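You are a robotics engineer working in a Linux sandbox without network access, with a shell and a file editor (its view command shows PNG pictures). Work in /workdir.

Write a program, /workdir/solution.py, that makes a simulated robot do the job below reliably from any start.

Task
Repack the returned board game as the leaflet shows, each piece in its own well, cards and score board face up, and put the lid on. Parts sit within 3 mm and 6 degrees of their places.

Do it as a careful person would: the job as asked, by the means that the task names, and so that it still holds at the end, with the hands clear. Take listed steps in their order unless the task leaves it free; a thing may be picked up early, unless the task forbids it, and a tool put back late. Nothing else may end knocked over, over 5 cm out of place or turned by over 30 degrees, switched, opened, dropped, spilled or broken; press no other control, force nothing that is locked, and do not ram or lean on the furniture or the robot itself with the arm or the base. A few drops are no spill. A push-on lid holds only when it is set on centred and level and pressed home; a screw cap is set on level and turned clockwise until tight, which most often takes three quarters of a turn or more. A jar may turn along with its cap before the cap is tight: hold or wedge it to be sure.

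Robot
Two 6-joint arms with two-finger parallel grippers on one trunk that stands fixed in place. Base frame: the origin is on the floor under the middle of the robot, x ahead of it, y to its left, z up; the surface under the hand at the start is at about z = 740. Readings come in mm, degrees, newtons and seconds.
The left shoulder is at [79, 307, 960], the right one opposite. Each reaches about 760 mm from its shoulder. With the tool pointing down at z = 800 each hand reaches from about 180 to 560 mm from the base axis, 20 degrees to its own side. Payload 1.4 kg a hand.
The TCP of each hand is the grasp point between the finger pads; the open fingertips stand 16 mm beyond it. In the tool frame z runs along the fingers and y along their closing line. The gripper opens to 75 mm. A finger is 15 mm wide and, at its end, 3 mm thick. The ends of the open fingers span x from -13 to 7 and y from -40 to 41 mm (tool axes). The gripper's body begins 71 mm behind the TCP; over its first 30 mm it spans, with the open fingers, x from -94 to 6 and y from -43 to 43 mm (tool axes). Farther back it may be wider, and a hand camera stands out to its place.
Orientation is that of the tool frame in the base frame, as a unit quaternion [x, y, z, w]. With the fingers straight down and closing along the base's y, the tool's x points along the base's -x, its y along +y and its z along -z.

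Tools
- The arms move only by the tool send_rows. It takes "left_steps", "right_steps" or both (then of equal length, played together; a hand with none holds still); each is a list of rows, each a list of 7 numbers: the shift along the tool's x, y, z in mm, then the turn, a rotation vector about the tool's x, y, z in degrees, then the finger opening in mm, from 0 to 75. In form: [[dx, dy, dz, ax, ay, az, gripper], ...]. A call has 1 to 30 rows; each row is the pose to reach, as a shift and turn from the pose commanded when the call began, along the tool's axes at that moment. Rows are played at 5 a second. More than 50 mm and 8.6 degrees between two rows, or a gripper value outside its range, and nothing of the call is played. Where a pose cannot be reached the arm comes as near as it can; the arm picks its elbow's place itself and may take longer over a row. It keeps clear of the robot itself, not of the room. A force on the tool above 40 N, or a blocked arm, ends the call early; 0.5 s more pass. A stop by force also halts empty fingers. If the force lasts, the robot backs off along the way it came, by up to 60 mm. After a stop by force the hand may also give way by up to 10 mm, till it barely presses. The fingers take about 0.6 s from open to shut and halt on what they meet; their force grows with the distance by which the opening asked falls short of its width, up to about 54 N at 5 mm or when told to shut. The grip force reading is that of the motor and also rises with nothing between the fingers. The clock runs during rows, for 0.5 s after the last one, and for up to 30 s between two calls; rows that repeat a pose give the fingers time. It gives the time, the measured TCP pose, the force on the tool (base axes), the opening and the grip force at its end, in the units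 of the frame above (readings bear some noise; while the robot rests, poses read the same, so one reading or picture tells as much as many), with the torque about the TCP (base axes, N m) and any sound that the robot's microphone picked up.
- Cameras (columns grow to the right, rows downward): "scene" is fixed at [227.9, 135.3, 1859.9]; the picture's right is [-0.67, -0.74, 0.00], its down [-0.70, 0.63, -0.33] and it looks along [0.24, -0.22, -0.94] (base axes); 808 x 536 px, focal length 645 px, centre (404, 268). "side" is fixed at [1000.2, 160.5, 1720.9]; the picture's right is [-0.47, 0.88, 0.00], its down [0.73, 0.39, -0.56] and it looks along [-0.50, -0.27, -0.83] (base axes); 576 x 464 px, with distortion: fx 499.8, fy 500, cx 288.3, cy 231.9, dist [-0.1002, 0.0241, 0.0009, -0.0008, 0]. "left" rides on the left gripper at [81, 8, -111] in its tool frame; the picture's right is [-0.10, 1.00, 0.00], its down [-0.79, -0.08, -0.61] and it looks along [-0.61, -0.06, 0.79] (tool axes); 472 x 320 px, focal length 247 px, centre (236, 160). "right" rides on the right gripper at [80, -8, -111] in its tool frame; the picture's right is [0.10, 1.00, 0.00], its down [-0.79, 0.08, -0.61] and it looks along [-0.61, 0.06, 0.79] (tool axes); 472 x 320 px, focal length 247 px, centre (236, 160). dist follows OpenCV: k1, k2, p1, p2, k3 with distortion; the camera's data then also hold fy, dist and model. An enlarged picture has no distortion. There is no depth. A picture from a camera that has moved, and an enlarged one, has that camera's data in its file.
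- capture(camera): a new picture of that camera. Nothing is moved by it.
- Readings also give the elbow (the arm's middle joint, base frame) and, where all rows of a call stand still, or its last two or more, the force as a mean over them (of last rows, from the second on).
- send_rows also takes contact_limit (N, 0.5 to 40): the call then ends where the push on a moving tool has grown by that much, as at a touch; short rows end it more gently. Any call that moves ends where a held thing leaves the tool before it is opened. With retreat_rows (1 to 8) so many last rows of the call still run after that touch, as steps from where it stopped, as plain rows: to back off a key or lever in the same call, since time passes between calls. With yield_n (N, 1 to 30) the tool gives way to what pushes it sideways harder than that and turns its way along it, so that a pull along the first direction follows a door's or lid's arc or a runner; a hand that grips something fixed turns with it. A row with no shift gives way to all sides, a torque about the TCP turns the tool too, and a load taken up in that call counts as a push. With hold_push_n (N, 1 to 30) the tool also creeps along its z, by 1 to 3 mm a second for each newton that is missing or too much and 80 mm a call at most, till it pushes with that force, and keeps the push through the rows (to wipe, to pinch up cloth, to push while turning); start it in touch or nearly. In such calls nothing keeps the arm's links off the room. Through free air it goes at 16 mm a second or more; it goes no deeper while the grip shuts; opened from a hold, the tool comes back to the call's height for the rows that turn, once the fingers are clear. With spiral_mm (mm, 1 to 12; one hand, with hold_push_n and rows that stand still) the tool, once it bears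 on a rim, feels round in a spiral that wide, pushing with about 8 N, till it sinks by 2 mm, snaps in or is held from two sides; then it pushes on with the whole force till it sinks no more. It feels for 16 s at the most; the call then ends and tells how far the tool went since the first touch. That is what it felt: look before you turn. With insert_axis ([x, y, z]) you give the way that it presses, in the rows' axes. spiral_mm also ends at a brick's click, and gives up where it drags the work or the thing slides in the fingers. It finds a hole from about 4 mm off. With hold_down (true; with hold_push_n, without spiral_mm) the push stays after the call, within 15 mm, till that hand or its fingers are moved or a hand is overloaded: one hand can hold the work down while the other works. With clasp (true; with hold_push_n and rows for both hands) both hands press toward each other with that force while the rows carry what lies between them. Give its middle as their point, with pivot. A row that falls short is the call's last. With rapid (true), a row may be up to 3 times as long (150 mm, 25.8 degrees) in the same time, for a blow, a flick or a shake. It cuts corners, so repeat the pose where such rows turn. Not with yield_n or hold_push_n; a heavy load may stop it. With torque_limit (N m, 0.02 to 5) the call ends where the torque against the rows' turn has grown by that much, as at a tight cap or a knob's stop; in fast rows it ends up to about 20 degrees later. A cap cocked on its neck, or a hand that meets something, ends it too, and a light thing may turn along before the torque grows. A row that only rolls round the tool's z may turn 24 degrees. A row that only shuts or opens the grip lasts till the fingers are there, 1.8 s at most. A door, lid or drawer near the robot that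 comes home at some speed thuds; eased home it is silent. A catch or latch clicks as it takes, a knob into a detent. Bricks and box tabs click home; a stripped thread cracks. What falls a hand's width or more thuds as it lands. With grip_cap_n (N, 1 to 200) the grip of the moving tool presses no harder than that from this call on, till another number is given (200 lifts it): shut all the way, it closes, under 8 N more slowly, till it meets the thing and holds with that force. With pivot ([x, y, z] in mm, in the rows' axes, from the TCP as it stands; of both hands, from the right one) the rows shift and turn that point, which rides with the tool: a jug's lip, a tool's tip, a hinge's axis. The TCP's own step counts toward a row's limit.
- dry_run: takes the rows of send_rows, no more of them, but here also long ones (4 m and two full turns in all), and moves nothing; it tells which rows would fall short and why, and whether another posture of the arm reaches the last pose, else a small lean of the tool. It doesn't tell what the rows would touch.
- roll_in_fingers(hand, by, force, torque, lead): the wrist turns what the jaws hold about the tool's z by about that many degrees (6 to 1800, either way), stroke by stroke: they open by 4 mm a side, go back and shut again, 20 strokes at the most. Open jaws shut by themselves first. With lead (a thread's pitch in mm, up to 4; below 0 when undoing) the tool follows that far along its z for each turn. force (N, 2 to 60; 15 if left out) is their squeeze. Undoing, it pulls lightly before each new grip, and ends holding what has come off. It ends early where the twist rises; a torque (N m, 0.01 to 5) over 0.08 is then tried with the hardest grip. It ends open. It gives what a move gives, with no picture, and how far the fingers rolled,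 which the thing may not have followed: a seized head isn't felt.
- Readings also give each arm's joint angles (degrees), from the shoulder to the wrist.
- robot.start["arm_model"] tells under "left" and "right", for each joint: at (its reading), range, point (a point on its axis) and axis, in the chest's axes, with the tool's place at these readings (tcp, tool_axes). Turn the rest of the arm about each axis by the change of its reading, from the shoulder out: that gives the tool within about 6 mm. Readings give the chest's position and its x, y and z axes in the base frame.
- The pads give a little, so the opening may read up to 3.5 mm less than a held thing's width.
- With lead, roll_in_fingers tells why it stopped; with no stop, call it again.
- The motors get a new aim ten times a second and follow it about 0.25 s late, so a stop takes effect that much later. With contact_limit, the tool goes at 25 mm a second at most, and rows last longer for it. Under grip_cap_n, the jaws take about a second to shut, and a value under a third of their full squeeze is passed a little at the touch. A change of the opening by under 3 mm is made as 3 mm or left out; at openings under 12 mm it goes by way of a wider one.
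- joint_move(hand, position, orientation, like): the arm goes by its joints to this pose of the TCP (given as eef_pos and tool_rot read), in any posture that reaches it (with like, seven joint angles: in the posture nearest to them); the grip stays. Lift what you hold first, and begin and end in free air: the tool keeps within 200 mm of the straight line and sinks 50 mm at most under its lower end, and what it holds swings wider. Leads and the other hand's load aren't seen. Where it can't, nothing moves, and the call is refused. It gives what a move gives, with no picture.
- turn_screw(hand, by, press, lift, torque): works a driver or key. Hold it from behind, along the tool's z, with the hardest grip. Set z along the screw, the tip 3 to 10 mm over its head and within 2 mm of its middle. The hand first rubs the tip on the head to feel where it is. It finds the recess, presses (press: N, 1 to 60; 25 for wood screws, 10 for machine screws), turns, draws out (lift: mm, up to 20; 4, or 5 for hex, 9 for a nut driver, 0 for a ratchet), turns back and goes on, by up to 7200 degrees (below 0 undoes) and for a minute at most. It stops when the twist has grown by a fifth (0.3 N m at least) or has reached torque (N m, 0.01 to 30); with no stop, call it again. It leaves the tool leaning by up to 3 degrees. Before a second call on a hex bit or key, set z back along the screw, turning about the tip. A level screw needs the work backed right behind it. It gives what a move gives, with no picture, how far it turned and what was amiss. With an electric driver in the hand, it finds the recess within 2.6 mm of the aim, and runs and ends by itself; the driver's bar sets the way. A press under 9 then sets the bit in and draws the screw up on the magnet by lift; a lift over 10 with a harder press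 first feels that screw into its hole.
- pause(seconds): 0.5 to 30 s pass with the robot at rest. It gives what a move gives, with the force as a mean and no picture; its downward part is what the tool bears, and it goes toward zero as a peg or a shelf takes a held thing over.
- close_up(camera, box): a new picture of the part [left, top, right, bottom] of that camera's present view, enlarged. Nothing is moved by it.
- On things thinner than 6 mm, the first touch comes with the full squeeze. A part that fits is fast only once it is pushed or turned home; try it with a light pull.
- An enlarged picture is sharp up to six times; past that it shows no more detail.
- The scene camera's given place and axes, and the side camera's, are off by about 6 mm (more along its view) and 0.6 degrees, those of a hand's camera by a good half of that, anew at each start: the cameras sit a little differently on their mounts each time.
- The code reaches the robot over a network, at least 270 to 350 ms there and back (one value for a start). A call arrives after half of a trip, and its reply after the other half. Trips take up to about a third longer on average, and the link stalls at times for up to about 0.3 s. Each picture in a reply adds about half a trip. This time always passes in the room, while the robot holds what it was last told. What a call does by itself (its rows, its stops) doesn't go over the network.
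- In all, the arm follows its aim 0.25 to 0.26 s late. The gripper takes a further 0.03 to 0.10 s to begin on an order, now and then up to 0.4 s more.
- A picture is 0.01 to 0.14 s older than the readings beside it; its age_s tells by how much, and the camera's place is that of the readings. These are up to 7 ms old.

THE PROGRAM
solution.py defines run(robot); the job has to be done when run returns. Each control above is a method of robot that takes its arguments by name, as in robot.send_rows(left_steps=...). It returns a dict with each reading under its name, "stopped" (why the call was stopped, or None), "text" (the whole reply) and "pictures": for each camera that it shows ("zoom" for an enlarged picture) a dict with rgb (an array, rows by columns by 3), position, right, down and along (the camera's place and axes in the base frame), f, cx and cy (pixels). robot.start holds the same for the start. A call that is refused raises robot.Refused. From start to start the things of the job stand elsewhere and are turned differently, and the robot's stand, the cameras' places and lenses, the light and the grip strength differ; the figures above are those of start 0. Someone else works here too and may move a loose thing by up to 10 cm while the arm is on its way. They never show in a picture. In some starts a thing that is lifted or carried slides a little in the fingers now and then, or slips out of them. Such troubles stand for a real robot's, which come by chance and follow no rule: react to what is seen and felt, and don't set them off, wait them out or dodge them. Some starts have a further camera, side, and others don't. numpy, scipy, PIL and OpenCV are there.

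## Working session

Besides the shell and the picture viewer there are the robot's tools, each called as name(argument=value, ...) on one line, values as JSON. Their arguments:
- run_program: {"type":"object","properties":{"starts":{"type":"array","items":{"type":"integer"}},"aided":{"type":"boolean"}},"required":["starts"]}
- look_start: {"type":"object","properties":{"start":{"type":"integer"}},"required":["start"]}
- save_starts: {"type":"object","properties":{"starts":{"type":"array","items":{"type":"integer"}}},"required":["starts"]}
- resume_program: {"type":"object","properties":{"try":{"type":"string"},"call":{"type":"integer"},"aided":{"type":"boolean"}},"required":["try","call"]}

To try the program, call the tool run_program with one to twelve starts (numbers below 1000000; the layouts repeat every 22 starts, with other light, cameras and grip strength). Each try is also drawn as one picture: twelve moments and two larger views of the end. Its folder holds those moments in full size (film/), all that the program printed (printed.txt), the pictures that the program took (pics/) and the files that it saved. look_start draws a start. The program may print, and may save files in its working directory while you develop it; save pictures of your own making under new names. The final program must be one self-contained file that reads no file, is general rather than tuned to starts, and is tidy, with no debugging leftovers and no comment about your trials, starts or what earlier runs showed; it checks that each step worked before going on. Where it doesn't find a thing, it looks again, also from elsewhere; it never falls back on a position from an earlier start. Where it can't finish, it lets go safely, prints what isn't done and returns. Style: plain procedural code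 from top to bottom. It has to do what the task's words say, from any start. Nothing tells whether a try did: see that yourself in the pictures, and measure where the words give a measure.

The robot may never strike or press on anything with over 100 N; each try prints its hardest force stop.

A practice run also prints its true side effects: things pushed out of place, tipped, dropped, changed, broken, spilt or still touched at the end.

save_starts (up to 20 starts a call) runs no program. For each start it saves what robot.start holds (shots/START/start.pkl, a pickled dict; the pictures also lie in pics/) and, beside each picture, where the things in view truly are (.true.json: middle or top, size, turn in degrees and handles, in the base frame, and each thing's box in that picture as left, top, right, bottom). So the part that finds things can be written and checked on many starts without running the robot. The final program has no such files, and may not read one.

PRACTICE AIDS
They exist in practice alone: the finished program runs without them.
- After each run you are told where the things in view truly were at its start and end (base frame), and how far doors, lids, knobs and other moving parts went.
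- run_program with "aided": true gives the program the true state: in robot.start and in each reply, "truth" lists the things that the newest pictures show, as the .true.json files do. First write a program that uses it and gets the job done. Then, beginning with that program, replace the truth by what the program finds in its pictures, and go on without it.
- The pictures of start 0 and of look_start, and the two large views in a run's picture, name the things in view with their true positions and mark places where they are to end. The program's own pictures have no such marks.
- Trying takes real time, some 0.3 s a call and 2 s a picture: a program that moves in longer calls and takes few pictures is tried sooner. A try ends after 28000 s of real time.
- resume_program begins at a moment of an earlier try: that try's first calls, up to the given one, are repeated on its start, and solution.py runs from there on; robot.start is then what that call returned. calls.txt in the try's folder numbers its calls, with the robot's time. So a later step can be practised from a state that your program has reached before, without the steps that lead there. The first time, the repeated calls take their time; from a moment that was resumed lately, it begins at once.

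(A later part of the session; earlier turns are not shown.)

```bash
cd /workdir && cat src/p5_motion.py src/p7_plan.py
```

```text
# ---------------------------------------------------------------- keeping clear

TABLE_SOLID = (shift(500, 0, TABLE - 100), np.array([2000.0, 2000, 100]))


def obstacles(w, but=()):
    things = [thing for thing in w.things if not thing.holder and not any(thing is other for other in but)]
    return [TABLE_SOLID] + solids_of(w, things) + ([w.leaflet] if w.leaflet else [])


def gaps(points, solid):
    """How far points lie outside a solid; below 0 inside it."""
    pose, half = solid
    beyond = np.abs((points - pose[:3, 3]) @ pose[:3, :3]) - half
    return norm(np.maximum(beyond, 0), axis=-1) + np.minimum(beyond.max(-1), 0)


def clearance(poses, balls, solids):
    """For each pose, the least gap between the balls that ride on it and the solids."""
    points = carry(poses, balls[:, :3])
    middle = points.reshape(-1, 3).mean(0)
    size = norm(points - middle, axis=-1).max() + 100
    least = np.full(points.shape[:-2], 50.0)
    for solid in solids:
        if gaps(middle, solid) < size:
            least = np.minimum(least, (gaps(points, solid) - balls[:, 3]).min(-1))
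    return least


def footprint(thing, spacing=8.0):
    """Points round the waist of a thing's bounding block, as balls of no size."""
    half, level = thing.size / 2, 10.0 if thing.name == "box" else 0.0
    xs, ys, zs = (np.linspace(-h, h, int(2 * h / spacing) + 2) for h in half)
    if thing.size[2] > thing.size[0]:
        return np.array([(x, y, z, 0) for x in xs[[0, -1]] for y in ys[[0, -1]] for z in zs])
    return np.array([(x, y, level, 0) for x in xs for y in ys if x in xs[[0, -1]] or y in ys[[0, -1]]])


def held_by(w, hand):
    return next((piece for piece in w.pieces if piece.holder == hand), None)


def carried_balls(w, hand):
    """The hand and what it holds."""
    balls, piece = hand_points(w.arms[hand].width), held_by(w, hand)
    if piece:
        corners = np.vstack([footprint(piece, 20)[:, :3], block(*piece.size)])
        balls = np.vstack([balls, np.c_[carry(w.value[piece.name], corners), np.zeros(len(corners))]])
    return balls


# ---------------------------------------------------------------- moving

SLACK = 2.5
FRICTION = np.array([0.08, 0.36, 0.2, 0.42, 0.45, 0.45]) * DEG
DROOP = np.array([0, -0.05, -0.06, 0.03, 0, 0]) * DEG


def true_joints(w, hand, tool):
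    return joints_for(hand, shift(*shoulder(hand)) @ inv(w.value[hand + " base"]) @ tool)


def strain(w, hand, tools, slack=0.0):
    """How awkward tool poses are for the arm: 0 if easy, inf if out of its reach."""
    joints = true_joints(w, hand, tools) - w.value[hand + " offset"]
    margin = np.nan_to_num(np.minimum(joints - JOINT_LOW, JOINT_HIGH - joints), nan=-1) / DEG
    room, spare = stand_gap(hand, tools), np.nan_to_num(spare_reach(joints))
    cost = (ramp(margin, EASY_MARGIN, 4) ** 2).sum(-1) + ramp(room, 35, 15) ** 2 + 2 * ramp(spare, 40, 10) ** 2
    cost += 4 * ramp(spare, 11, 0)
    return np.where((margin.min(-1) > 4 - slack) & (room > 15 - slack) & (spare > 11 - 3.5 * slack), cost, np.inf)


def joints_to_command(w, hand, tool):
    """The joint angles to ask for, so that the tool truly comes to a pose."""
    joints = true_joints(w, hand, tool)
    if not np.isfinite(joints).all():
        raise Trouble("a pose is out of the %s hand's reach" % hand)
    return joints - joint_error(w, hand, joints)


def note_reply(w, reply):
    for hand, arm in w.arms.items():
        joints = joints_for(hand, read_pose(reply, hand))
        note_joints(w, hand, joints if np.isfinite(joints).all() else arm.joints)
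        arm.width, arm.force = reply[hand + "_gripper_width"], np.array(reply[hand + "_wrist_force"])


def play(w, paths, **options):
    """Leads one hand, or both together, through lists of joint angles."""
    if not all(((JOINT_LOW < path) & (path < JOINT_HIGH)).all() for path in map(np.array, paths.values())):
        raise Trouble("a way leads out of reach")
    for first in range(0, len(next(iter(paths.values()))), 30):
        rows = {}
        for hand, path in paths.items():
            arm = w.arms[hand]
            poses = [tool_at(hand, joints) for joints in path[first:first + 30]]
            rows[hand + "_steps"] = [(as_step(inv(arm.command) @ pose) / spread(1, 1)).tolist() + [arm.opening]
                                     for pose in poses]
            arm.planned, arm.parked = poses[-1], False
        try:
            reply = w.robot.send_rows(**rows, **options)
        except w.robot.Refused as refusal:
            raise Trouble("a move was refused: %s" % refusal)
        note_reply(w, reply)
        reason = reply["stopped"] or next((key for key in reply if "out of reach" in key), None)
        for hand in paths:
            w.arms[hand].command = read_pose(reply, hand) if reason else w.arms[hand].planned
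        dbg_play(w, paths, reply)  #DBG
        if reason:
            raise Trouble("a move ended early: %s" % reason)


def commanded_joints(w, hand):
    joints = joints_for(hand, w.arms[hand].command)
    return joints if np.isfinite(joints).all() else w.arms[hand].joints


def joint_way(hand, start, end, back=0.0):
    """Joint angles from start to end that ease in and out, with the shoulder drawn back on the way."""
    bow = np.array([0, -back, 0, 0, 0, 0])
    count = 1
    while True:
        share = np.linspace(0, 1, count + 1)[:, None]
        share = 0.5 * share + 0.25 * (1 - np.cos(np.pi * share))
        way = start + (end - start) * share + bow * np.sin(np.pi * share)
        poses = np.array([tool_at(hand, joints) for joints in way])
        steps = np.array([as_step(step) for step in inv(poses[:-1]) @ poses[1:]])
        excess = max(norm(steps[:, :3], axis=1).max() / 45, norm(steps[:, 3:], axis=1).max() / (8.2 * DEG))
        if excess <= 1:
            return list(way[1:]), poses[1:]
        count = max(count + 1, int(count * excess))


def swing(w, hand, joints, hold=2):
    """Goes to joint angles through free air."""
    balls, solids = carried_balls(w, hand), obstacles(w)
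    ways = []
    for back in np.array([0, 4, 8, 14, 22, 32]) * DEG:
        way, poses = joint_way(hand, commanded_joints(w, hand), joints, back)
        poses = np.array([w.arms[hand].command] + list(poses))
        spare = min(gap.min() - min(30, gap[0] - 3, gap[-1] - 3)
                    for gap in (clearance(poses, balls, solids), stand_gap(hand, poses)))
        ways.append((spare - 20 * back, way))
        if spare >= 0:
            break
    else:
        way = max(ways, key=lambda pair: pair[0])[1]
    play(w, {hand: way + way[-1:] * hold})


def travel(w, hand, tool, hold=2):
    swing(w, hand, joints_to_command(w, hand, tool), hold)


def slide(w, hand, tool, mm=15.0, hold=1):
    """Goes in a straight line to a pose."""
    start = commanded_joints(w, hand)
    start = w.value[hand + " base"] @ shift(*-shoulder(hand)) @ tool_at(hand, start + joint_error(w, hand, start))
    way = [joints_to_command(w, hand, pose) for pose in between(start, tool, mm, 5)]
    play(w, {hand: way + way[-1:] * hold})


def lead(w, ways, hold=1, loaded=False):
    """Takes hands from where they truly are through poses, asking each joint for as much more as friction holds back.

    Loaded hands also keep the push that they have.
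    """
    paths = {}
    for hand, way in ways.items():
        arm = w.arms[hand]
        moves = true_joints(w, hand, np.array(way)) - true_joints(w, hand, tool_pose(w, hand))
        going = np.clip((moves - np.vstack([np.zeros((4, 6)), moves])[:len(way)]) / (0.06 * DEG), -1, 1)
        extra = going * FRICTION + (1 - np.abs(going)) * arm.extra * loaded
        path = list((commanded_joints(w, hand) - arm.extra if loaded else arm.joints + DROOP) + moves + extra)
        paths[hand], arm.extra = path + path[-1:] * hold, np.nan_to_num(extra[-1])
    play(w, paths)


def correction(now, goal, degrees):
    """The move that takes one pose to another, less the turns about the base axes that are too small to make."""
    spin = Rotation.from_matrix(goal[:3, :3] @ now[:3, :3].T).as_rotvec()
    spin *= np.abs(spin) > np.asarray(degrees) * DEG
    return as_pose(np.r_[goal[:3, 3], spin]) @ shift(*-now[:3, 3])


def close_in(w, hand, rider, goal, mm, degrees, tries=3, pace=4.0):
    """Steers a frame that rides on the tool to a goal, till the readings put it within mm on each axis."""
    for _ in range(tries):
        tool = tool_pose(w, hand)
        move = correction(tool @ rider, goal, degrees)
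        if (np.abs((goal - tool @ rider)[:3, 3]) < mm).all() and np.allclose(move[:3, :3], np.eye(3)):
            return
        lead(w, {hand: between(tool, move @ tool, pace, 2)})


def set_fingers(w, hand, opening, hold=1, **options):
    w.arms[hand].opening = float(np.clip(opening, 0, 75))
    play(w, {hand: [commanded_joints(w, hand)] * (1 + hold)}, **options)


def rise(w, hand, height=95.0):
    """Lifts the hand until all that it carries is that high above the table, or as far as it reaches."""
    tool, balls = tool_pose(w, hand), carried_balls(w, hand)
    lack = TABLE + height - (carry(tool, balls[:, :3])[:, 2] - balls[:, 3]).min()
    for lift in np.arange(lack, 0, -10):
        for target in (raised(tool, lift), shift(-0.3 * lift, 0, lift) @ tool):
            if np.isfinite(strain(w, hand, target, SLACK)):
                return slide(w, hand, target, 22, 0)


def park(w, hand):
    """Swings an arm out of the way and out of the scene camera's view; what it holds stays over the mat."""
    arm, pose = w.arms[hand], tool_at(hand, PARKED)
    if arm.parked:
        return
    if w.overview:
        rise(w, hand)
        if held_by(w, hand):
            return swing(w, hand, WAITING)
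        swing(w, hand, PARKED, 0)
    try:
        note_reply(w, w.robot.joint_move(hand=hand, position=pose[:3, 3].tolist(),
                                         orientation=Rotation.from_matrix(pose[:3, :3]).as_quat().tolist()))
        arm.command = pose
    except w.robot.Refused:
        swing(w, hand, PARKED)
    arm.parked = True


def take_over(w, hand):
    park(w, other_hand(hand))
    rise(w, hand)


def viewpoints(w, hand, point, distances, leans=(0,), margin=35):
    """Tool poses from which the hand's camera sees a point, with their costs."""
    mount, away = w.value[hand], point - shoulder(hand)
    bearings = np.arctan2(away[1], away[0]) + np.arange(-90, 91, 15) * DEG
    tilts = np.array([-25, -12, 0, 12, 25, 38])
    axes = (turn(Z, bearings)[:, None, None] @ turn(Y, -tilts * DEG)[:, None] @ turn(X, np.array(leans) * DEG)
            @ DOWN).reshape(-1, 4, 4)
    tools = np.concatenate([shift(*point) @ axes @ shift(*-carry(mount, [(0, -0.17 * d, d)])[0]) for d in distances])
    cost = strain(w, hand, tools) + (1 + (tools @ mount)[:, 2, 2]) * 2
    tools, cost = tools[np.isfinite(cost)], cost[np.isfinite(cost)]
    if len(tools):
        solids = obstacles(w)
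        free = clearance(tools, carried_balls(w, hand)[::3], solids) > margin
        free &= ~blocked((tools @ mount)[:, :3, 3], point, [s for s in solids if gaps(point, s) > 1])
        tools, cost = tools[free], cost[free]
    return tools, cost


def go_and_see(w, hand, point, distances, like=None):
    """Takes the hand's camera to where it sees a point, if possible in a posture like a given one."""
    tools, cost = viewpoints(w, hand, point, distances)
    if not len(tools):
        return False
    like = w.arms[hand].joints if like is None else true_joints(w, hand, like)
    rise(w, hand, 60)
    travel(w, hand, tools[np.argmin(cost + norm(true_joints(w, hand, tools) - like, axis=1))], 3)
    return True




# ---------------------------------------------------------------- planning grips

REACH_IN = np.array([0.0, 12, 30, 52, 75])
OPEN_TO_GRIP, OPEN_TO_RELEASE = 14.0, 6.0
SPOTS = np.array([(x, y) for x in range(250, 540, 40) for y in range(-400, 401, 40)], float)
# By how many degrees a piece may lean when it is let go on the mat.
LEANS, LEANS_AT_NEED = (0, -8, 8, -15, 15), (0, -8, 8, -15, 15, -25, 25, -40, 40)


def approach(tools, distances, upright=False):
    """For each tool pose, poses on the way to it: from straight above, or else half along the fingers."""
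    back = np.array([0, 0, 1.0]) - (0 if upright else 1) * tools[..., :3, 2]
    ways = np.repeat(tools[..., None, :, :], len(distances), -3)
    ways[..., :3, 3] += (back / norm(back, axis=-1, keepdims=True))[..., None, :] * np.array(distances)[:, None]
    return ways


def best_way(w, hand, ways, opening, limits, extra=0.0, slack=0.0):
    """The least cost among ways of the tool, and that way's index.

    Each limit gives solids, the least gap that the hand must keep from them, and a gap that is ample.
    A plan that is under way is given some mm of slack.
    """
    costs = strain(w, hand, ways, slack).max(1) + 2 * (1 + ways[:, 0, 2, 2]) + extra
    balls, best = hand_points(min(opening, 75)), (np.inf, 0)
    for k in np.argsort(costs):
        cost = costs[k]
        for solids, least, ample in limits:
            if cost < best[0]:
                gap = clearance(ways[k], balls, solids).min()
                cost += 2 * ramp(gap, ample, least) ** 2 if gap > least - slack else np.inf
        best = min(best, (cost, k))
    return best


def box_limits(w, box, but):
    """The limits for a hand that reaches into the box: the insert, the walls, and the pieces in their wells."""
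    packed = [(box @ piece.seat, piece.size / 2) for piece in w.pieces if piece.packed and piece is not but]
    middle, half = w.box.solids[0]
    return [([(box @ shift(*middle), half)] + packed, 1, 1.5),
            ([(box @ shift(*middle), half) for middle, half in box_walls(12)], 1, 5)]


def opening_for(w, thing, pose, grip):
    return min(grip[1] + (OPEN_TO_RELEASE + 1 if is_in_box(w, pose) else OPEN_TO_GRIP), 75)


def way_to_thing(w, hand, thing, pose, grip, like=None, slack=0.0):
    """The cost of a grip on a thing at rest at a pose, and the best way round to take it."""
    poses = pose @ thing.turns
    tools = poses @ grip[0]
    limits = [([TABLE_SOLID, (pose, thing.size / 2 - 1)], 1, 1.1), (obstacles(w, [thing])[1:], 3, 18)]
    if is_in_box(w, pose):
        limits = [limits[0], (limits[1][0], 1, 1.1), *box_limits(w, pose_of(w, w.box), thing)]
    slack = max(slack, min(thing.failures / 2, SLACK - 0.5))
    extra = 0 if like is None else np.nan_to_num(norm(true_joints(w, hand, tools) - like, axis=1))
    cost, k = best_way(w, hand, approach(tools, REACH_IN), opening_for(w, thing, pose, grip), limits, extra, slack)
    return cost, poses[k]


def way_to_rest(w, hand, piece, place, grip, leans=LEANS, slack=0.0):
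    """The cost of putting a piece down at a place with a grip, its pose there, and the tool's."""
    best = (np.inf, place, None)
    for lean in leans:
        if abs(lean) / 4 < best[0]:
            leaning = grip[0] @ shift(*PAD) @ turn(Y, lean * DEG) @ shift(*-PAD)
            cost, pose = way_to_thing(w, hand, piece, place, (leaning, grip[1]), slack=slack)
            lift = TABLE - extent(piece, pose @ leaning @ inv(grip[0]))[0][2]
            best = cheapest(best, (cost + abs(lean) / 4, pose, raised(pose @ leaning, lift)))
    return best


def way_to_seat(w, hand, piece, grip, box, slack=0.0):
    """The cost of putting a piece into a box with a grip, and the pose in the box at which to let it go."""
    seats, opening = piece.seat @ piece.turns, grip[1] + OPEN_TO_RELEASE
    balls = hand_points(opening)
    drops = np.maximum(0, INSERT_TOP + 2 - (carry(seats @ grip[0], balls[:, :3])[..., 2] - balls[:, 3]).min(1))
    seats[:, 2, 3] += drops
    tools = box @ seats @ grip[0]
    upright = -tools[:, 2, 2]
    fits = (upright > np.cos((26 + 4 * slack) * DEG)) & (extent(piece, piece.seat)[0][2] + drops < piece.rim - 2.5 + slack)
    # The camera should see the piece over the box's wall.
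    corners, eyes = carry(seats, block(*piece.size)) + (0, 0, 10), (seats @ grip[0] @ w.value[hand])[:, None, :3, 3]
    crossings = corners + (eyes - corners) * np.maximum(BOX_TOP - corners[..., 2:], 0) / (eyes - corners)[..., 2:]
    hidden = (np.abs(crossings[..., :2]) > (BOX_X - WALL, BOX_Y - WALL)).any(-1).mean(-1)
    extra = np.where(fits, 12 * (1 - upright) + 3 * hidden, np.inf)
    limits = box_limits(w, box, piece)
    if norm((box - pose_of(w, w.box))[:3]) < 5:
        limits.append((obstacles(w, [other for other in w.pieces if other.packed] + [piece, w.box]), 3, 18))
    cost, k = best_way(w, hand, approach(tools, REACH_IN[:4], True), opening, limits, extra, slack)
    return cost, seats[k]


def possible(options):
    """The options that can be done, cheapest first; each begins with its cost."""
    return sorted((option for option in options if np.isfinite(option[0])), key=lambda option: option[0])


def cheapest(*options):
    return min(options, key=lambda option: option[0])


def grips_on(w, piece):
    """The grips on a piece, with what they cost; in the box also those by the very fingertips.

    After failures the costs are shuffled, so that another grip gets its turn.
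    """
    backs = (0, 3, 5.5) if is_in_box(w, pose_of(w, piece)) else (0,)
    chance = np.random.default_rng(piece.failures)
    return [(back / 3 + chance.uniform(0, np.clip(piece.failures - 1, 0, 2)), (pose @ shift(z=-back), width))
            for back in backs for pose, width in piece.grips]


def ways_in(w, piece, box):
    return possible((cost + way_to_seat(w, hand, piece, grip, box)[0], hand, grip)
                    for hand in HANDS for cost, grip in grips_on(w, piece))


def direct_plan(w, piece, pose, entries):
    """The cost, the hand and the grip with which a piece best goes from a pose into its well."""
    best = (np.inf, None, None)
    for cost, hand, grip in entries:
        if cost < best[0]:
            best = cheapest(best, (cost + way_to_thing(w, hand, piece, pose, grip)[0], hand, grip))
    return best


def free_spots(w, thing, keep_clear=()):
    """Places on the mat with room for a thing, each with a cost that grows as the room shrinks."""
    points = np.c_[SPOTS, np.full(len(SPOTS), TABLE + 8)]
    solids = obstacles(w, [thing])[1:] + list(keep_clear)
    room = np.min([gaps(points, solid) for solid in solids], 0) - thing.size.max() / 2
    cost = np.where(room > 18, 2 * ramp(room, 70, 18) ** 2, np.inf) + norm(SPOTS - pose_of(w, thing)[:2, 3], axis=1) / 600
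    return possible(zip(cost, SPOTS))


def resting_plans(w, piece, hand, grip, rest, keep_clear=(), leans=LEANS):
    """Where a hand could put a piece down with a grip: the cost and the pose, for the best few places."""
    tilts = np.degrees(np.arccos(np.clip(-(rest @ piece.turns @ grip[0])[:, 2, 2], -1, 1)))
    if tilts.min() > 60 + max(leans):
        return []
    spots = [(cost + abs(norm(spot - shoulder(hand)[:2]) - 360) / 120, spot) for cost, spot in free_spots(w, piece, keep_clear)]
    return possible((cost + way[0], way[1]) for cost, spot in possible(spots)[:6]
                    for pose in lying_ways(piece, rest, spot, 0.5 * piece.size.max(), 45 * DEG)
                    for way in [way_to_rest(w, hand, piece, pose, grip, leans)])


def staging_plan(w, piece, entries, keep_clear=()):
    """The cost, the hand, the grip and the pose for setting a piece down where it is easily put into its well."""
    pose = pose_of(w, piece)
    picks = possible((cost + way_to_thing(w, hand, piece, pose, grip)[0], hand, grip)
                     for hand in HANDS for cost, grip in grips_on(w, piece))
    best = (np.inf, None, None, None)
    for wrong_way, rest in possible((12 * round(tipping(piece, rest, piece.seat) / (90 * DEG)), rest) for rest in piece.rests):
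        for first, hand, grip in picks:
            if first + wrong_way >= best[0]:
                break
            for second, place in resting_plans(w, piece, hand, grip, rest, keep_clear)[:10]:
                if first + second + wrong_way < best[0]:
                    third = wrong_way or min(direct_plan(w, piece, place, entries)[0], 8)
                    best = cheapest(best, (first + second + third, hand, grip, place))
    return best
```

```bash
cd /workdir && cat src/p9_box.py src/pz_run.py; cat dev/exp_pull.py; cat dev/st.py dev/tt.py
```

```text
# ---------------------------------------------------------------- pulling the box within reach

WORK_PLACES = [(x, y) for x in (310, 340) for y in (0, 40, -40, 80, -80)]


def work_yaw(w):
    """The box is to stand across the robot's front, that way round which is nearer to how the lid lies."""
    if w.work_yaw is None:
        w.work_yaw = np.copysign(90 * DEG, yaw_of(pose_of(w, w.lid)))
    return w.work_yaw


def box_is_placed(w):
    pose, slack = pose_of(w, w.box), 25 if any(piece.packed for piece in w.pieces) else 10
    return (abs(pose[0, 3] - 325) < 15 + slack and abs(pose[1, 3]) < 80 + slack
            and abs(wrapped(yaw_of(pose) - work_yaw(w))) < 0.6 * slack * DEG)


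def box_ways(w):
    """Ways of the box to a work place, each with its cost and the pieces that stand in it."""
    start = pose_of(w, w.box)
    spin = wrapped(work_yaw(w) - yaw_of(start))
    fixed = solids_of(w, [w.lid]) + [w.leaflet]
    options = []
    for spin in [spin] + [spin - np.copysign(2 * np.pi, spin)] * int(abs(spin) > 110 * DEG):
        for x, y in WORK_PLACES:
            for timing in TIMINGS:
                way = ground_way(start, np.array([x, y]), spin, timing)
                blockers = [piece for piece in w.pieces
                            if not piece.packed and is_hit(w.box, way, solids_of(w, [piece]), 13)]
                cost = 3 * len(blockers) + 20 * is_hit(w.box, way, fixed, 8) + abs(spin) / 2
                options.append((cost + (x - 310) / 30 + (y / 60) ** 2 + 0.1 * TIMINGS.index(timing), way, blockers))
    return possible(options)


def drag_box(w, way, hand, grip):
    take_over(w, hand)
    w.arms[hand].opening = 20.0
    travel(w, hand, approach(way[0] @ grip, [90])[0])
    locate(w, hand, w.box)
    for distance in (22, 0):
        goal = approach(pose_of(w, w.box) @ grip, [distance])[0]
        close_in(w, hand, shift(*PAD), goal @ shift(*PAD), 1.5, 2, pace=8)
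        if distance:
            see(w, hand, w.box)
    set_fingers(w, hand, 0, 3, grip_cap_n=45)
    tools = [tool_pose(w, hand)]
    for pose in way[:0:-4][::-1]:
        tools += between(tools[-1], pose @ grip, 10, 4)
    suppose(w, w.box, way[-1], flat_spread(8, 5))
    lead(w, {hand: tools[1:]}, 2)
    close_in(w, hand, inv(grip), way[-1], (5, 5, 50), (90, 90, 2), 2)
    moved = tool_pose(w, hand) @ inv(grip)
    suppose(w, w.box, on_table(*moved[:2, 3], yaw_of(moved)), flat_spread(6, 4))
    follow_box(w)
    set_fingers(w, hand, 20, 2)
    slide(w, hand, approach(tool_pose(w, hand), [75])[0], 10)
    locate(w, hand, w.box)
    follow_box(w)


def place_box(w):
    """Takes the box one step towards a place that both hands reach well."""
    for cost, way, blockers in box_ways(w)[:25]:
        dbg("BOX", round(cost, 1), way[-1][:2, 3], [b.name for b in blockers])  #DBG
        if blockers:
            swept = [(raised(pose, 20), w.box.size / 2 + 8) for pose in way[::-5]]
            for piece in blockers:
                if set_aside(w, piece, ways_in(w, piece, way[-1]), swept):
                    return
            return make_room(w, blockers[0], swept)
        plan = dragging_plan(w, w.box, way, [grip for grip, _ in w.box.grips], 20)
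        if plan:
            hand, grip, end = plan
            dbg("DRAG", hand, end, grip[:3, 3], np.degrees(np.arccos(-grip[2, 2])).round())  #DBG
            return drag_box(w, way[:end], hand, grip)
    make_room(w, w.box)


# ---------------------------------------------------------------- the lid

SQUEEZE, HOOK_DEPTH, COCK_X, COCK_Y = 15.0, 13.0, 17.0, 19.0
BEND = np.array([0.3, 0.1, 0.1, 0.4, 1.2, 0.6]) * DEG
LID_HALF_HEIGHT = LID_SIZE[2] / 2


def clasp_tip(hand):
    """The outer edge of the inner fingertip, with which a wide open hand bears on the lid's side."""
    return np.array([1, -40.4 * HANDS[hand], 16])


def clasp_grip(w, hand, tilt, gap):
    """The tool's pose in the lid's frame, with its fingertip a gap away from the lid's side."""
    side = HANDS[hand]
    return (turn(Z, 90 * DEG - work_yaw(w)) @ shift(side * (LID_SIZE[0] / 2 + gap), 0, 8) @ turn(Y, 10 * DEG * side)
            @ turn(Z, -90 * DEG) @ turn(Y, -tilt * DEG) @ DOWN @ shift(*-clasp_tip(hand)))


def clasp_plan(w, lid):
    """The cost of lifting the lid from a pose onto the box between both hands, and each hand's tilt."""
    seat = pose_of(w, w.box) @ w.lid.seat
    poses = np.array([lid, raised(lid, 90), raised(seat, 70), seat])
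    total, tilts = 0, {}
    for hand in HANDS:
        options = []
        for tilt in (12, 0, 22):
            tools = np.concatenate([poses @ clasp_grip(w, hand, tilt, gap) for gap in (18, -SQUEEZE)])
            cost = strain(w, hand, tools).max() + 0.02 * abs(tilt - 12)
            if np.isfinite(cost) and clearance(tools[:2], hand_points(75), solids_of(w, [w.box]) + [w.leaflet]).min() > 8:
                options.append((cost, tilt))
        cost, tilts[hand] = min(options, default=(np.inf, 0))
        total += cost
    return total, tilts


def pull_lid(w):
    """Slides the lid towards a place where both hands can lift it."""
    start = pose_of(w, w.lid)
    spin = wrapped(work_yaw(w) - yaw_of(start))
    fixed = solids_of(w, [w.box]) + [w.leaflet]
    options = []
    for x in range(340, 581, 30):
        for y in range(-260, 261, 40):
            ways = [ground_way(start, np.array([x, y]), spin, timing) for timing in TIMINGS]
            cost = clasp_plan(w, ways[0][-1])[0] + norm((x, y) - start[:2, 3]) / 300
            if np.isfinite(cost):
                options += islice(((cost, way) for way in ways if not is_hit(w.lid, way, fixed, 16)), 1)
    if not pull(w, w.lid, [way for _, way in possible(options)[:8]], (0, 30), 75, 14):
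        raise Trouble("no hand can pull the lid within reach")


def pair_pose(w):
    """A frame between the two fingertips that clasp the lid."""
    left, right = (tool_pose(w, hand) @ shift(*clasp_tip(hand)) for hand in HANDS)
    across = (left - right)[:3, 3]
    ahead = np.cross(across, (left + right)[:3, 2])
    axes = np.stack([across, ahead, np.cross(across, ahead)], 1)
    pose = shift(*(left + right)[:3, 3] / 2)
    pose[:3, :3] = axes / norm(axes, axis=0)
    return pose


def move_lid(w, goals, pace):
    """Carries the clasped lid through poses."""
    start, held = pose_of(w, w.lid), inv(pair_pose(w)) @ pose_of(w, w.lid)
    way = [start]
    for goal in goals:
        way += between(way[-1], goal, pace, pace / 2)
    lead(w, {hand: [pose @ inv(start) @ tool_pose(w, hand) for pose in way[1:]] for hand in HANDS}, 2, True)
    suppose(w, w.lid, pair_pose(w) @ held, spread(1 + 0.02 * pace * len(way), 0.5 + 0.04 * len(way)))
    for hand in HANDS:
        at = w.index[hand + " bend"]
        w.cov[at, at] += np.diag((BEND / 3) ** 2)


def see_lid(w):
    """Looks with all cameras at the box and the clasped lid, which may have swung between the fingertips."""
    views = [view_of(w, "scene", w.lid, 15)] + [take_view(w, hand) for hand in HANDS]
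    swings = pose_of(w, w.lid) @ shift(z=8) @ turn(X, np.array([0, -5, 5, -11, 11]) * DEG) @ shift(z=-8)
    loosen(w, w.lid, spread(0, (0, 2, 0)))

    def share_at(pose):
        w.value["lid"] = pose
        return sum(fit(w, view, w.lid, reach=5, need=np.inf, surprise=7) for view in views)

    w.value["lid"] = swings[0] if share_at(swings[0]) > 2.1 else max(swings, key=share_at)
    seen = 0
    for view in views:
        seen += fit(w, view, w.lid, reach=5, need=0.35, surprise=7) >= 0.35
        fit(w, view, w.box, reach=3, need=0.6, surprise=5)
    if seen < 2:
        raise Trouble("the lid is not where it should be")
    off = as_step(inv(pose_of(w, w.box) @ w.lid.seat) @ pose_of(w, w.lid)) / spread(1, 1)  #DBG
    dbg("LID", off, [w.arms[h].force.tolist() for h in HANDS], *[w.value[h + " bend"] / DEG for h in HANDS])  #DBG


def clasp_lid(w, tilts):
    for hand in HANDS:
        w.arms[hand].opening = 75.0
        rise(w, hand)
        travel(w, hand, raised(pose_of(w, w.lid) @ clasp_grip(w, hand, tilts[hand], 18), 75))
        locate(w, hand, w.lid)
    for hand in HANDS:
        tip = shift(*clasp_tip(hand))
        for gap, height in ((14, 12), (6, 0)):
            goal = raised(pose_of(w, w.lid) @ clasp_grip(w, hand, tilts[hand], gap), height)
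            close_in(w, hand, tip, goal @ tip, 1.5, 1, pace=8)
            if height:
                see(w, hand, w.lid)
    lead(w, {hand: [pose_of(w, w.lid) @ clasp_grip(w, hand, tilts[hand], gap) for gap in np.linspace(5, -SQUEEZE, 10)]
             for hand in HANDS}, 2)
    w.clasped = True
    for hand in HANDS:
        forget(w, hand + " bend", BEND)
    loosen(w, w.lid, flat_spread(3, 1))
    see_lid(w)


def unclasp_lid(w):
    """Moves the hands apart and up."""
    outward = pair_pose(w)[:3, 0]
    w.clasped = False
    for hand in HANDS:
        forget(w, hand + " bend")
        w.value[hand + " bend"][:] = 0
    for move in (lambda side: shift(*outward * side * 14), lambda side: shift(z=70)):
        lead(w, {hand: between(tool_pose(w, hand), move(side) @ tool_pose(w, hand), 4, 2) for hand, side in HANDS.items()})


def cocked(w, aside, depth, rises):
    """The lid's pose with its near left corner lowest: aside from the box's corner along x and y,
    a depth below the rim, and with the next corners along x and y higher by the rises."""
    corner = np.sign(pose_of(w, w.box)[:2, :2].T @ (-1, 1))
    inside, outside = corner * (LID_SIZE[:2] / 2 - WALL), corner * (np.array([BOX_X, BOX_Y]) + aside)
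    tilt = turn(Y, rises[0] / 2 / inside[0]) @ turn(X, -rises[1] / 2 / inside[1])
    return pose_of(w, w.box) @ shift(*outside, BOX_TOP - depth) @ tilt @ shift(*-inside, LID_HALF_HEIGHT)


def hook_lid_on(w, gap):
    """Hooks one corner of the lid over the box. Then draws it against the left wall and lowers its right end,
    and draws it against the near wall and lowers its far side."""
    for depth, pace in ((-20, 8), (-6, 2), (3, 2), (HOOK_DEPTH, 2)):
        see_lid(w)
        move_lid(w, [cocked(w, gap, depth, (COCK_X, COCK_Y))], pace)
    for steps in ([((-2, gap), (COCK_X, COCK_Y)), ((-3.5, gap), (0, COCK_Y))], [((1, -2), (0, COCK_Y)), ((1, -4), (0, 0))]):
        see_lid(w)
        loosen(w, w.box, flat_spread(4, 1))
        move_lid(w, [cocked(w, aside, HOOK_DEPTH, rises) for aside, rises in steps], 1)
    for _ in range(3):
        see_lid(w)
        height, lean = lid_height(w)
        if height < 5 or height + 100 * lean > LID_SIZE[2] - WALL - 2:
            break
        lid = pose_of(w, w.lid)
        move_lid(w, [on_table(*lid[:2, 3], yaw_of(lid)) @ raised(w.lid.seat, max(height - 12, 1))], 2)
    if height >= 15:
        raise Trouble("the lid does not go over the box")


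def lid_height(w):
    """How high the lid is above its seat, and how far it leans."""
    lid = pose_of(w, w.lid)
    return lid[2, 3] - TABLE - w.lid.seat[2, 3], np.arccos(min(lid[2, 2], 1))


def lift_lid_on(w, tilts):
    """Lifts the lid between both hands and sets it on the box; if it does not go on, it is laid down again."""
    for hand in HANDS:
        park(w, hand)
    see(w, "scene", w.box, 20)
    clasp_lid(w, tilts)
    lying = pose_of(w, w.lid)
    lifted = raised(lying, TABLE + CARRY_HEIGHT + 10 + LID_HALF_HEIGHT - lying[2, 3])
    try:
        for _ in range(2):
            move_lid(w, [lifted], 6)
        hook_lid_on(w, 3 + w.lid.tries / 3)
    except Trouble:
        move_lid(w, [raised(pose_of(w, w.lid), lifted[2, 3] - pose_of(w, w.lid)[2, 3]), lifted, raised(lying, 12)], 6)
        move_lid(w, [raised(lying, -2)], 2)
        raise
    unclasp_lid(w)
    suppose(w, w.lid, pose_of(w, w.lid), spread((1, 1, 5), 1.5))


def press_lid(w):
    """Presses the lid home with two fingertips, and looks whether it is."""
    lid = pose_of(w, w.lid)
    plans = [(*best_way(w, hand, approach(lid @ np.array(top_grips(w.lid)), REACH_IN), 75, [(obstacles(w, w.things), 3, 18)]), hand)
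             for hand in HANDS]
    _, k, hand = min(plans)
    grip = top_grips(w.lid)[k]
    take_over(w, hand)
    travel(w, hand, approach(lid @ grip, REACH_IN)[-1])
    see(w, hand, w.lid)
    lid = pose_of(w, w.lid)
    home = on_table(*lid[:2, 3], yaw_of(lid)) @ w.lid.seat
    close_in(w, hand, np.eye(4), raised(lid @ grip, 2), 2, 2, pace=8)
    tool = tool_pose(w, hand)
    lead(w, {hand: between(tool, raised(home @ grip, -10), 2, 2)}, 4)
    dbg("PRESS", w.arms[hand].force, (tool - tool_pose(w, hand))[:3, 3])  #DBG
    slide(w, hand, approach(tool, REACH_IN)[-1], 8)
    suppose(w, w.lid, home, spread((2, 2, 4), 1.5))
    see(w, hand, w.lid)
    park(w, hand)
    see(w, "scene", w.lid, 20)
    height, lean = lid_height(w)
    dbg("HOME", height, lean / DEG)  #DBG
    w.lid.packed = abs(height) < 2.5 and lean < 1.2 * DEG


def check_board(w):
    """Looks from above, with the hands out of the way, whether the score board lies within its fence."""
    board = w.pieces[-1]
    for hand in HANDS:
        park(w, hand)
    see(w, "scene", w.box, 20)
    seat, view = pose_of(w, board), view_of(w, "scene", board, 15)
    best_start(w, view, board, [seat @ shift(x) for x in (0, -3, 3, -6, 6)], spread((1.5, 1.5, 2), 0.7), 2)
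    if fit(w, view, board) < 0.45 or norm((pose_of(w, board) - seat)[:2, 3]) > 2.8:
        board.packed = board.found = False
        raise Trouble("the score board does not lie within its fence")
    dbg("BOARD", (pose_of(w, board) - seat)[:3, 3])  #DBG


def close_box(w):
    """Takes the lid one step towards its place on the box."""
    if is_in_box(w, pose_of(w, w.lid)) and lid_height(w)[0] < 15:
        return press_lid(w)
    if not is_in_box(w, pose_of(w, w.lid)):
        check_board(w)
    cost, tilts = clasp_plan(w, pose_of(w, w.lid))
    dbg("CLASP", round(cost, 1), tilts, pose_of(w, w.lid)[:3, 3], yaw_of(pose_of(w, w.lid)) / DEG)  #DBG
    if cost > 1 + w.lid.tries / 2:
        return pull_lid(w)
    lift_lid_on(w, tilts)
    press_lid(w)


# ---------------------------------------------------------------- the job

def free_hands(w):
    """Opens the hands, unless they still hold a piece."""
    if w.clasped:
        unclasp_lid(w)
        w.lid.found = False
    for hand, arm in w.arms.items():
        if arm.opening == 0:
            set_fingers(w, hand, 0, 2)
        piece = held_by(w, hand)
        if piece and arm.width < piece.width / 2:
            suppose(w, piece, pose_of(w, piece), spread(5, 5))
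            piece.found = False
        if arm.opening == 0 and not held_by(w, hand):
            set_fingers(w, hand, arm.width + 10, 2)


def next_thing(w):
    """The thing whose turn it is."""
    if w.box.found and not box_is_placed(w):
        return w.box
    return next(thing for thing in w.pieces + [w.lid] if not thing.packed)


def next_step(w):
    """Does the first thing that is still to do."""
    for piece in w.pieces:
        if piece.holder:
            return lay_down(w, piece)
    missing = [thing.name for thing in w.things if not thing.found]
    if missing:
        raise Trouble("not found: " + ", ".join(missing))
    thing = next_thing(w)
    thing.tries += 1
    if thing is w.box:
        return place_box(w)
    if thing is w.lid:
        return close_box(w)
    if thing is w.pieces[-1]:
        inspect(w, w.pieces[:-1])
    pack(w, thing)


def finish(w):
    """Puts down what is still held and takes the hands away."""
    for hand in HANDS:
        for _ in range(3):
            with suppress(Trouble):
                free_hands(w)
                if held_by(w, hand):
                    lay_down(w, held_by(w, hand))
                park(w, hand)
                break


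def run(robot):
    robot = _Count(robot)  #DBG
    w = new_world(robot)
    look_round = True
    look_round = dbg_load(w)  #DBG
    while not w.lid.packed and all(thing.failures < 7 and thing.tries < 14 for thing in w.things):
        try:
            if look_round:
                free_hands(w)
                survey(w)
                dbg_state(w)  #DBG
            look_round = False
            dbg_save(w)  #DBG
            next_step(w)
        except Trouble as trouble:
            print("Trouble: %s." % trouble)
            dbg("TROUBLE", trouble)  #DBG
            next_thing(w).failures += 1
            next_thing(w).failures += 2 * ("not found" in str(trouble))  #DBG
            look_round = True
    finish(w)
    left = [thing.name for thing in w.pieces + [w.lid] if not thing.packed]
    print("Not done: %s." % ", ".join(left) if left else "The game is packed and its lid is on.")
STIFF=np.array([300,400,300,12,12,12.])
def torques(hand,joints,point,force,moment=np.zeros(3)):
    poses=link_poses(hand,joints); p=carry(poses[-1],[point])[0]
    return np.array([P[:3,a]@(np.cross((p-P[:3,3])/1000,force)+moment) for P,a in zip(poses,JOINT_AXES)])*joint_signs(hand)
_nr=note_reply
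def note_reply(w,reply):
    _nr(w,reply); w.M=np.array(reply['right_moment'])
def next_step(w):
    t=w.lid; hand='right'; arm=w.arms[hand]
    take_over(w,hand); w.arms[hand].opening=40
    tip=(FINGER_FRONT,0,16)
    for tilt,reach,N,mu in ((55,30,6,.5),(55,30,10,.5),(44,30,6,.5),(44,30,10,.7),(58,30,10,.7)):
        P=pose_of(w,t); away=P[:2,3]-shoulder(hand)[:2]; yaw=np.arctan2(away[1],away[0])
        tool=on_table(*P[:2,3],yaw)@shift(-reach,0,32)@turn(Y,-tilt*DEG)@DOWN@shift(-FINGER_FRONT,0,-16)
        if not np.isfinite(strain(w,hand,tool,SLACK)): dbg('EXP',tilt,'out of reach'); continue
        travel(w,hand,raised(tool,40))
        close_in(w,hand,np.eye(4),raised(tool,3),2,2,pace=8)
        d=np.r_[-away/norm(away),0]
        base=arm.joints+DROOP-true_joints(w,hand,tool_pose(w,hand)); out=[]
        def cmd(s,n,f):
            q=true_joints(w,hand,shift(*d*s)@tool)+base
            return q+torques(hand,q,tip,np.array([0,0,-n])+d*f)/STIFF
        for path in ([cmd(0,N*k/5,0) for k in range(6)],[cmd(k*2,N,mu*N*min(1,k/3)) for k in range(1,8)],[cmd(14+k*2,N,mu*N) for k in range(1,8)]):
            play(w,{hand:path+path[-1:]*3})
            out+=[arm.force.copy(),(tool_pose(w,hand)@shift(*tip)-tool@shift(*tip))[:3,3],'|']
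            dbg('TAU',-torques(hand,arm.joints,(0,0,0),arm.force,w.M),(commanded_joints(w,hand)-arm.joints)/DEG)
        lead(w,{hand:between(tool_pose(w,hand),raised(tool_pose(w,hand),15),4,2)})
        slide(w,hand,approach(tool_pose(w,hand),[60])[0],10); park(w,hand)
        loosen(w,t,flat_spread(10,4)); ok=find_again(w,view_of(w,'scene',t,50),t,45)
        dbg('EXP',tilt,reach,N,mu,'moved',(pose_of(w,t)-P)[:2,3],ok,*out)
    w.lid.packed=True
import sys,pickle,glob; sys.path[:0]=['/workdir','/workdir/dev']
import solution as S; from solution import *
S._D.save=False
def state(run,n):
    r,_,s=run.partition('_'); d=glob.glob('/workdir/runs/%03d_start%s'%(int(r),s or '*'))[0]
    w=new_world(Record(start=pickle.load(open(d+'/state/start.pkl','rb')))); S._D.resume=(d,n); dbg_load(w); return w
def piece(w,name): return [t for t in w.things if t.name.startswith(name)][0]
from refit import *
ims=[]
for r,ns in (('036_start14',(24,26,27,37,40,44,48,51,53)),('035_start14',(309,320,324))):
  for n in ns:
    d=load('/workdir/runs/'+r,n)
    if n==53: d['prior']=np.diag(spread((1.5,1.5,2),0.7)**2)
    s,L,im=refit(d,4 if n in (40,44,48) else 2.5)
    st=as_step(inv(L['expected'])@L['pose'])/spread(1,1)
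    print(n,d['view'].camera,round(d['share'],2),round(s,2),len(L['points']),st,as_step(inv(d['expected'])@d['pose'])/spread(1,1))
    if n in (44,48): ims.append(cv2.resize(im[100:450,130:650],None,fx=1.7,fy=1.7))
cv2.imwrite('/workdir/v/a.png',np.hstack(ims))
```

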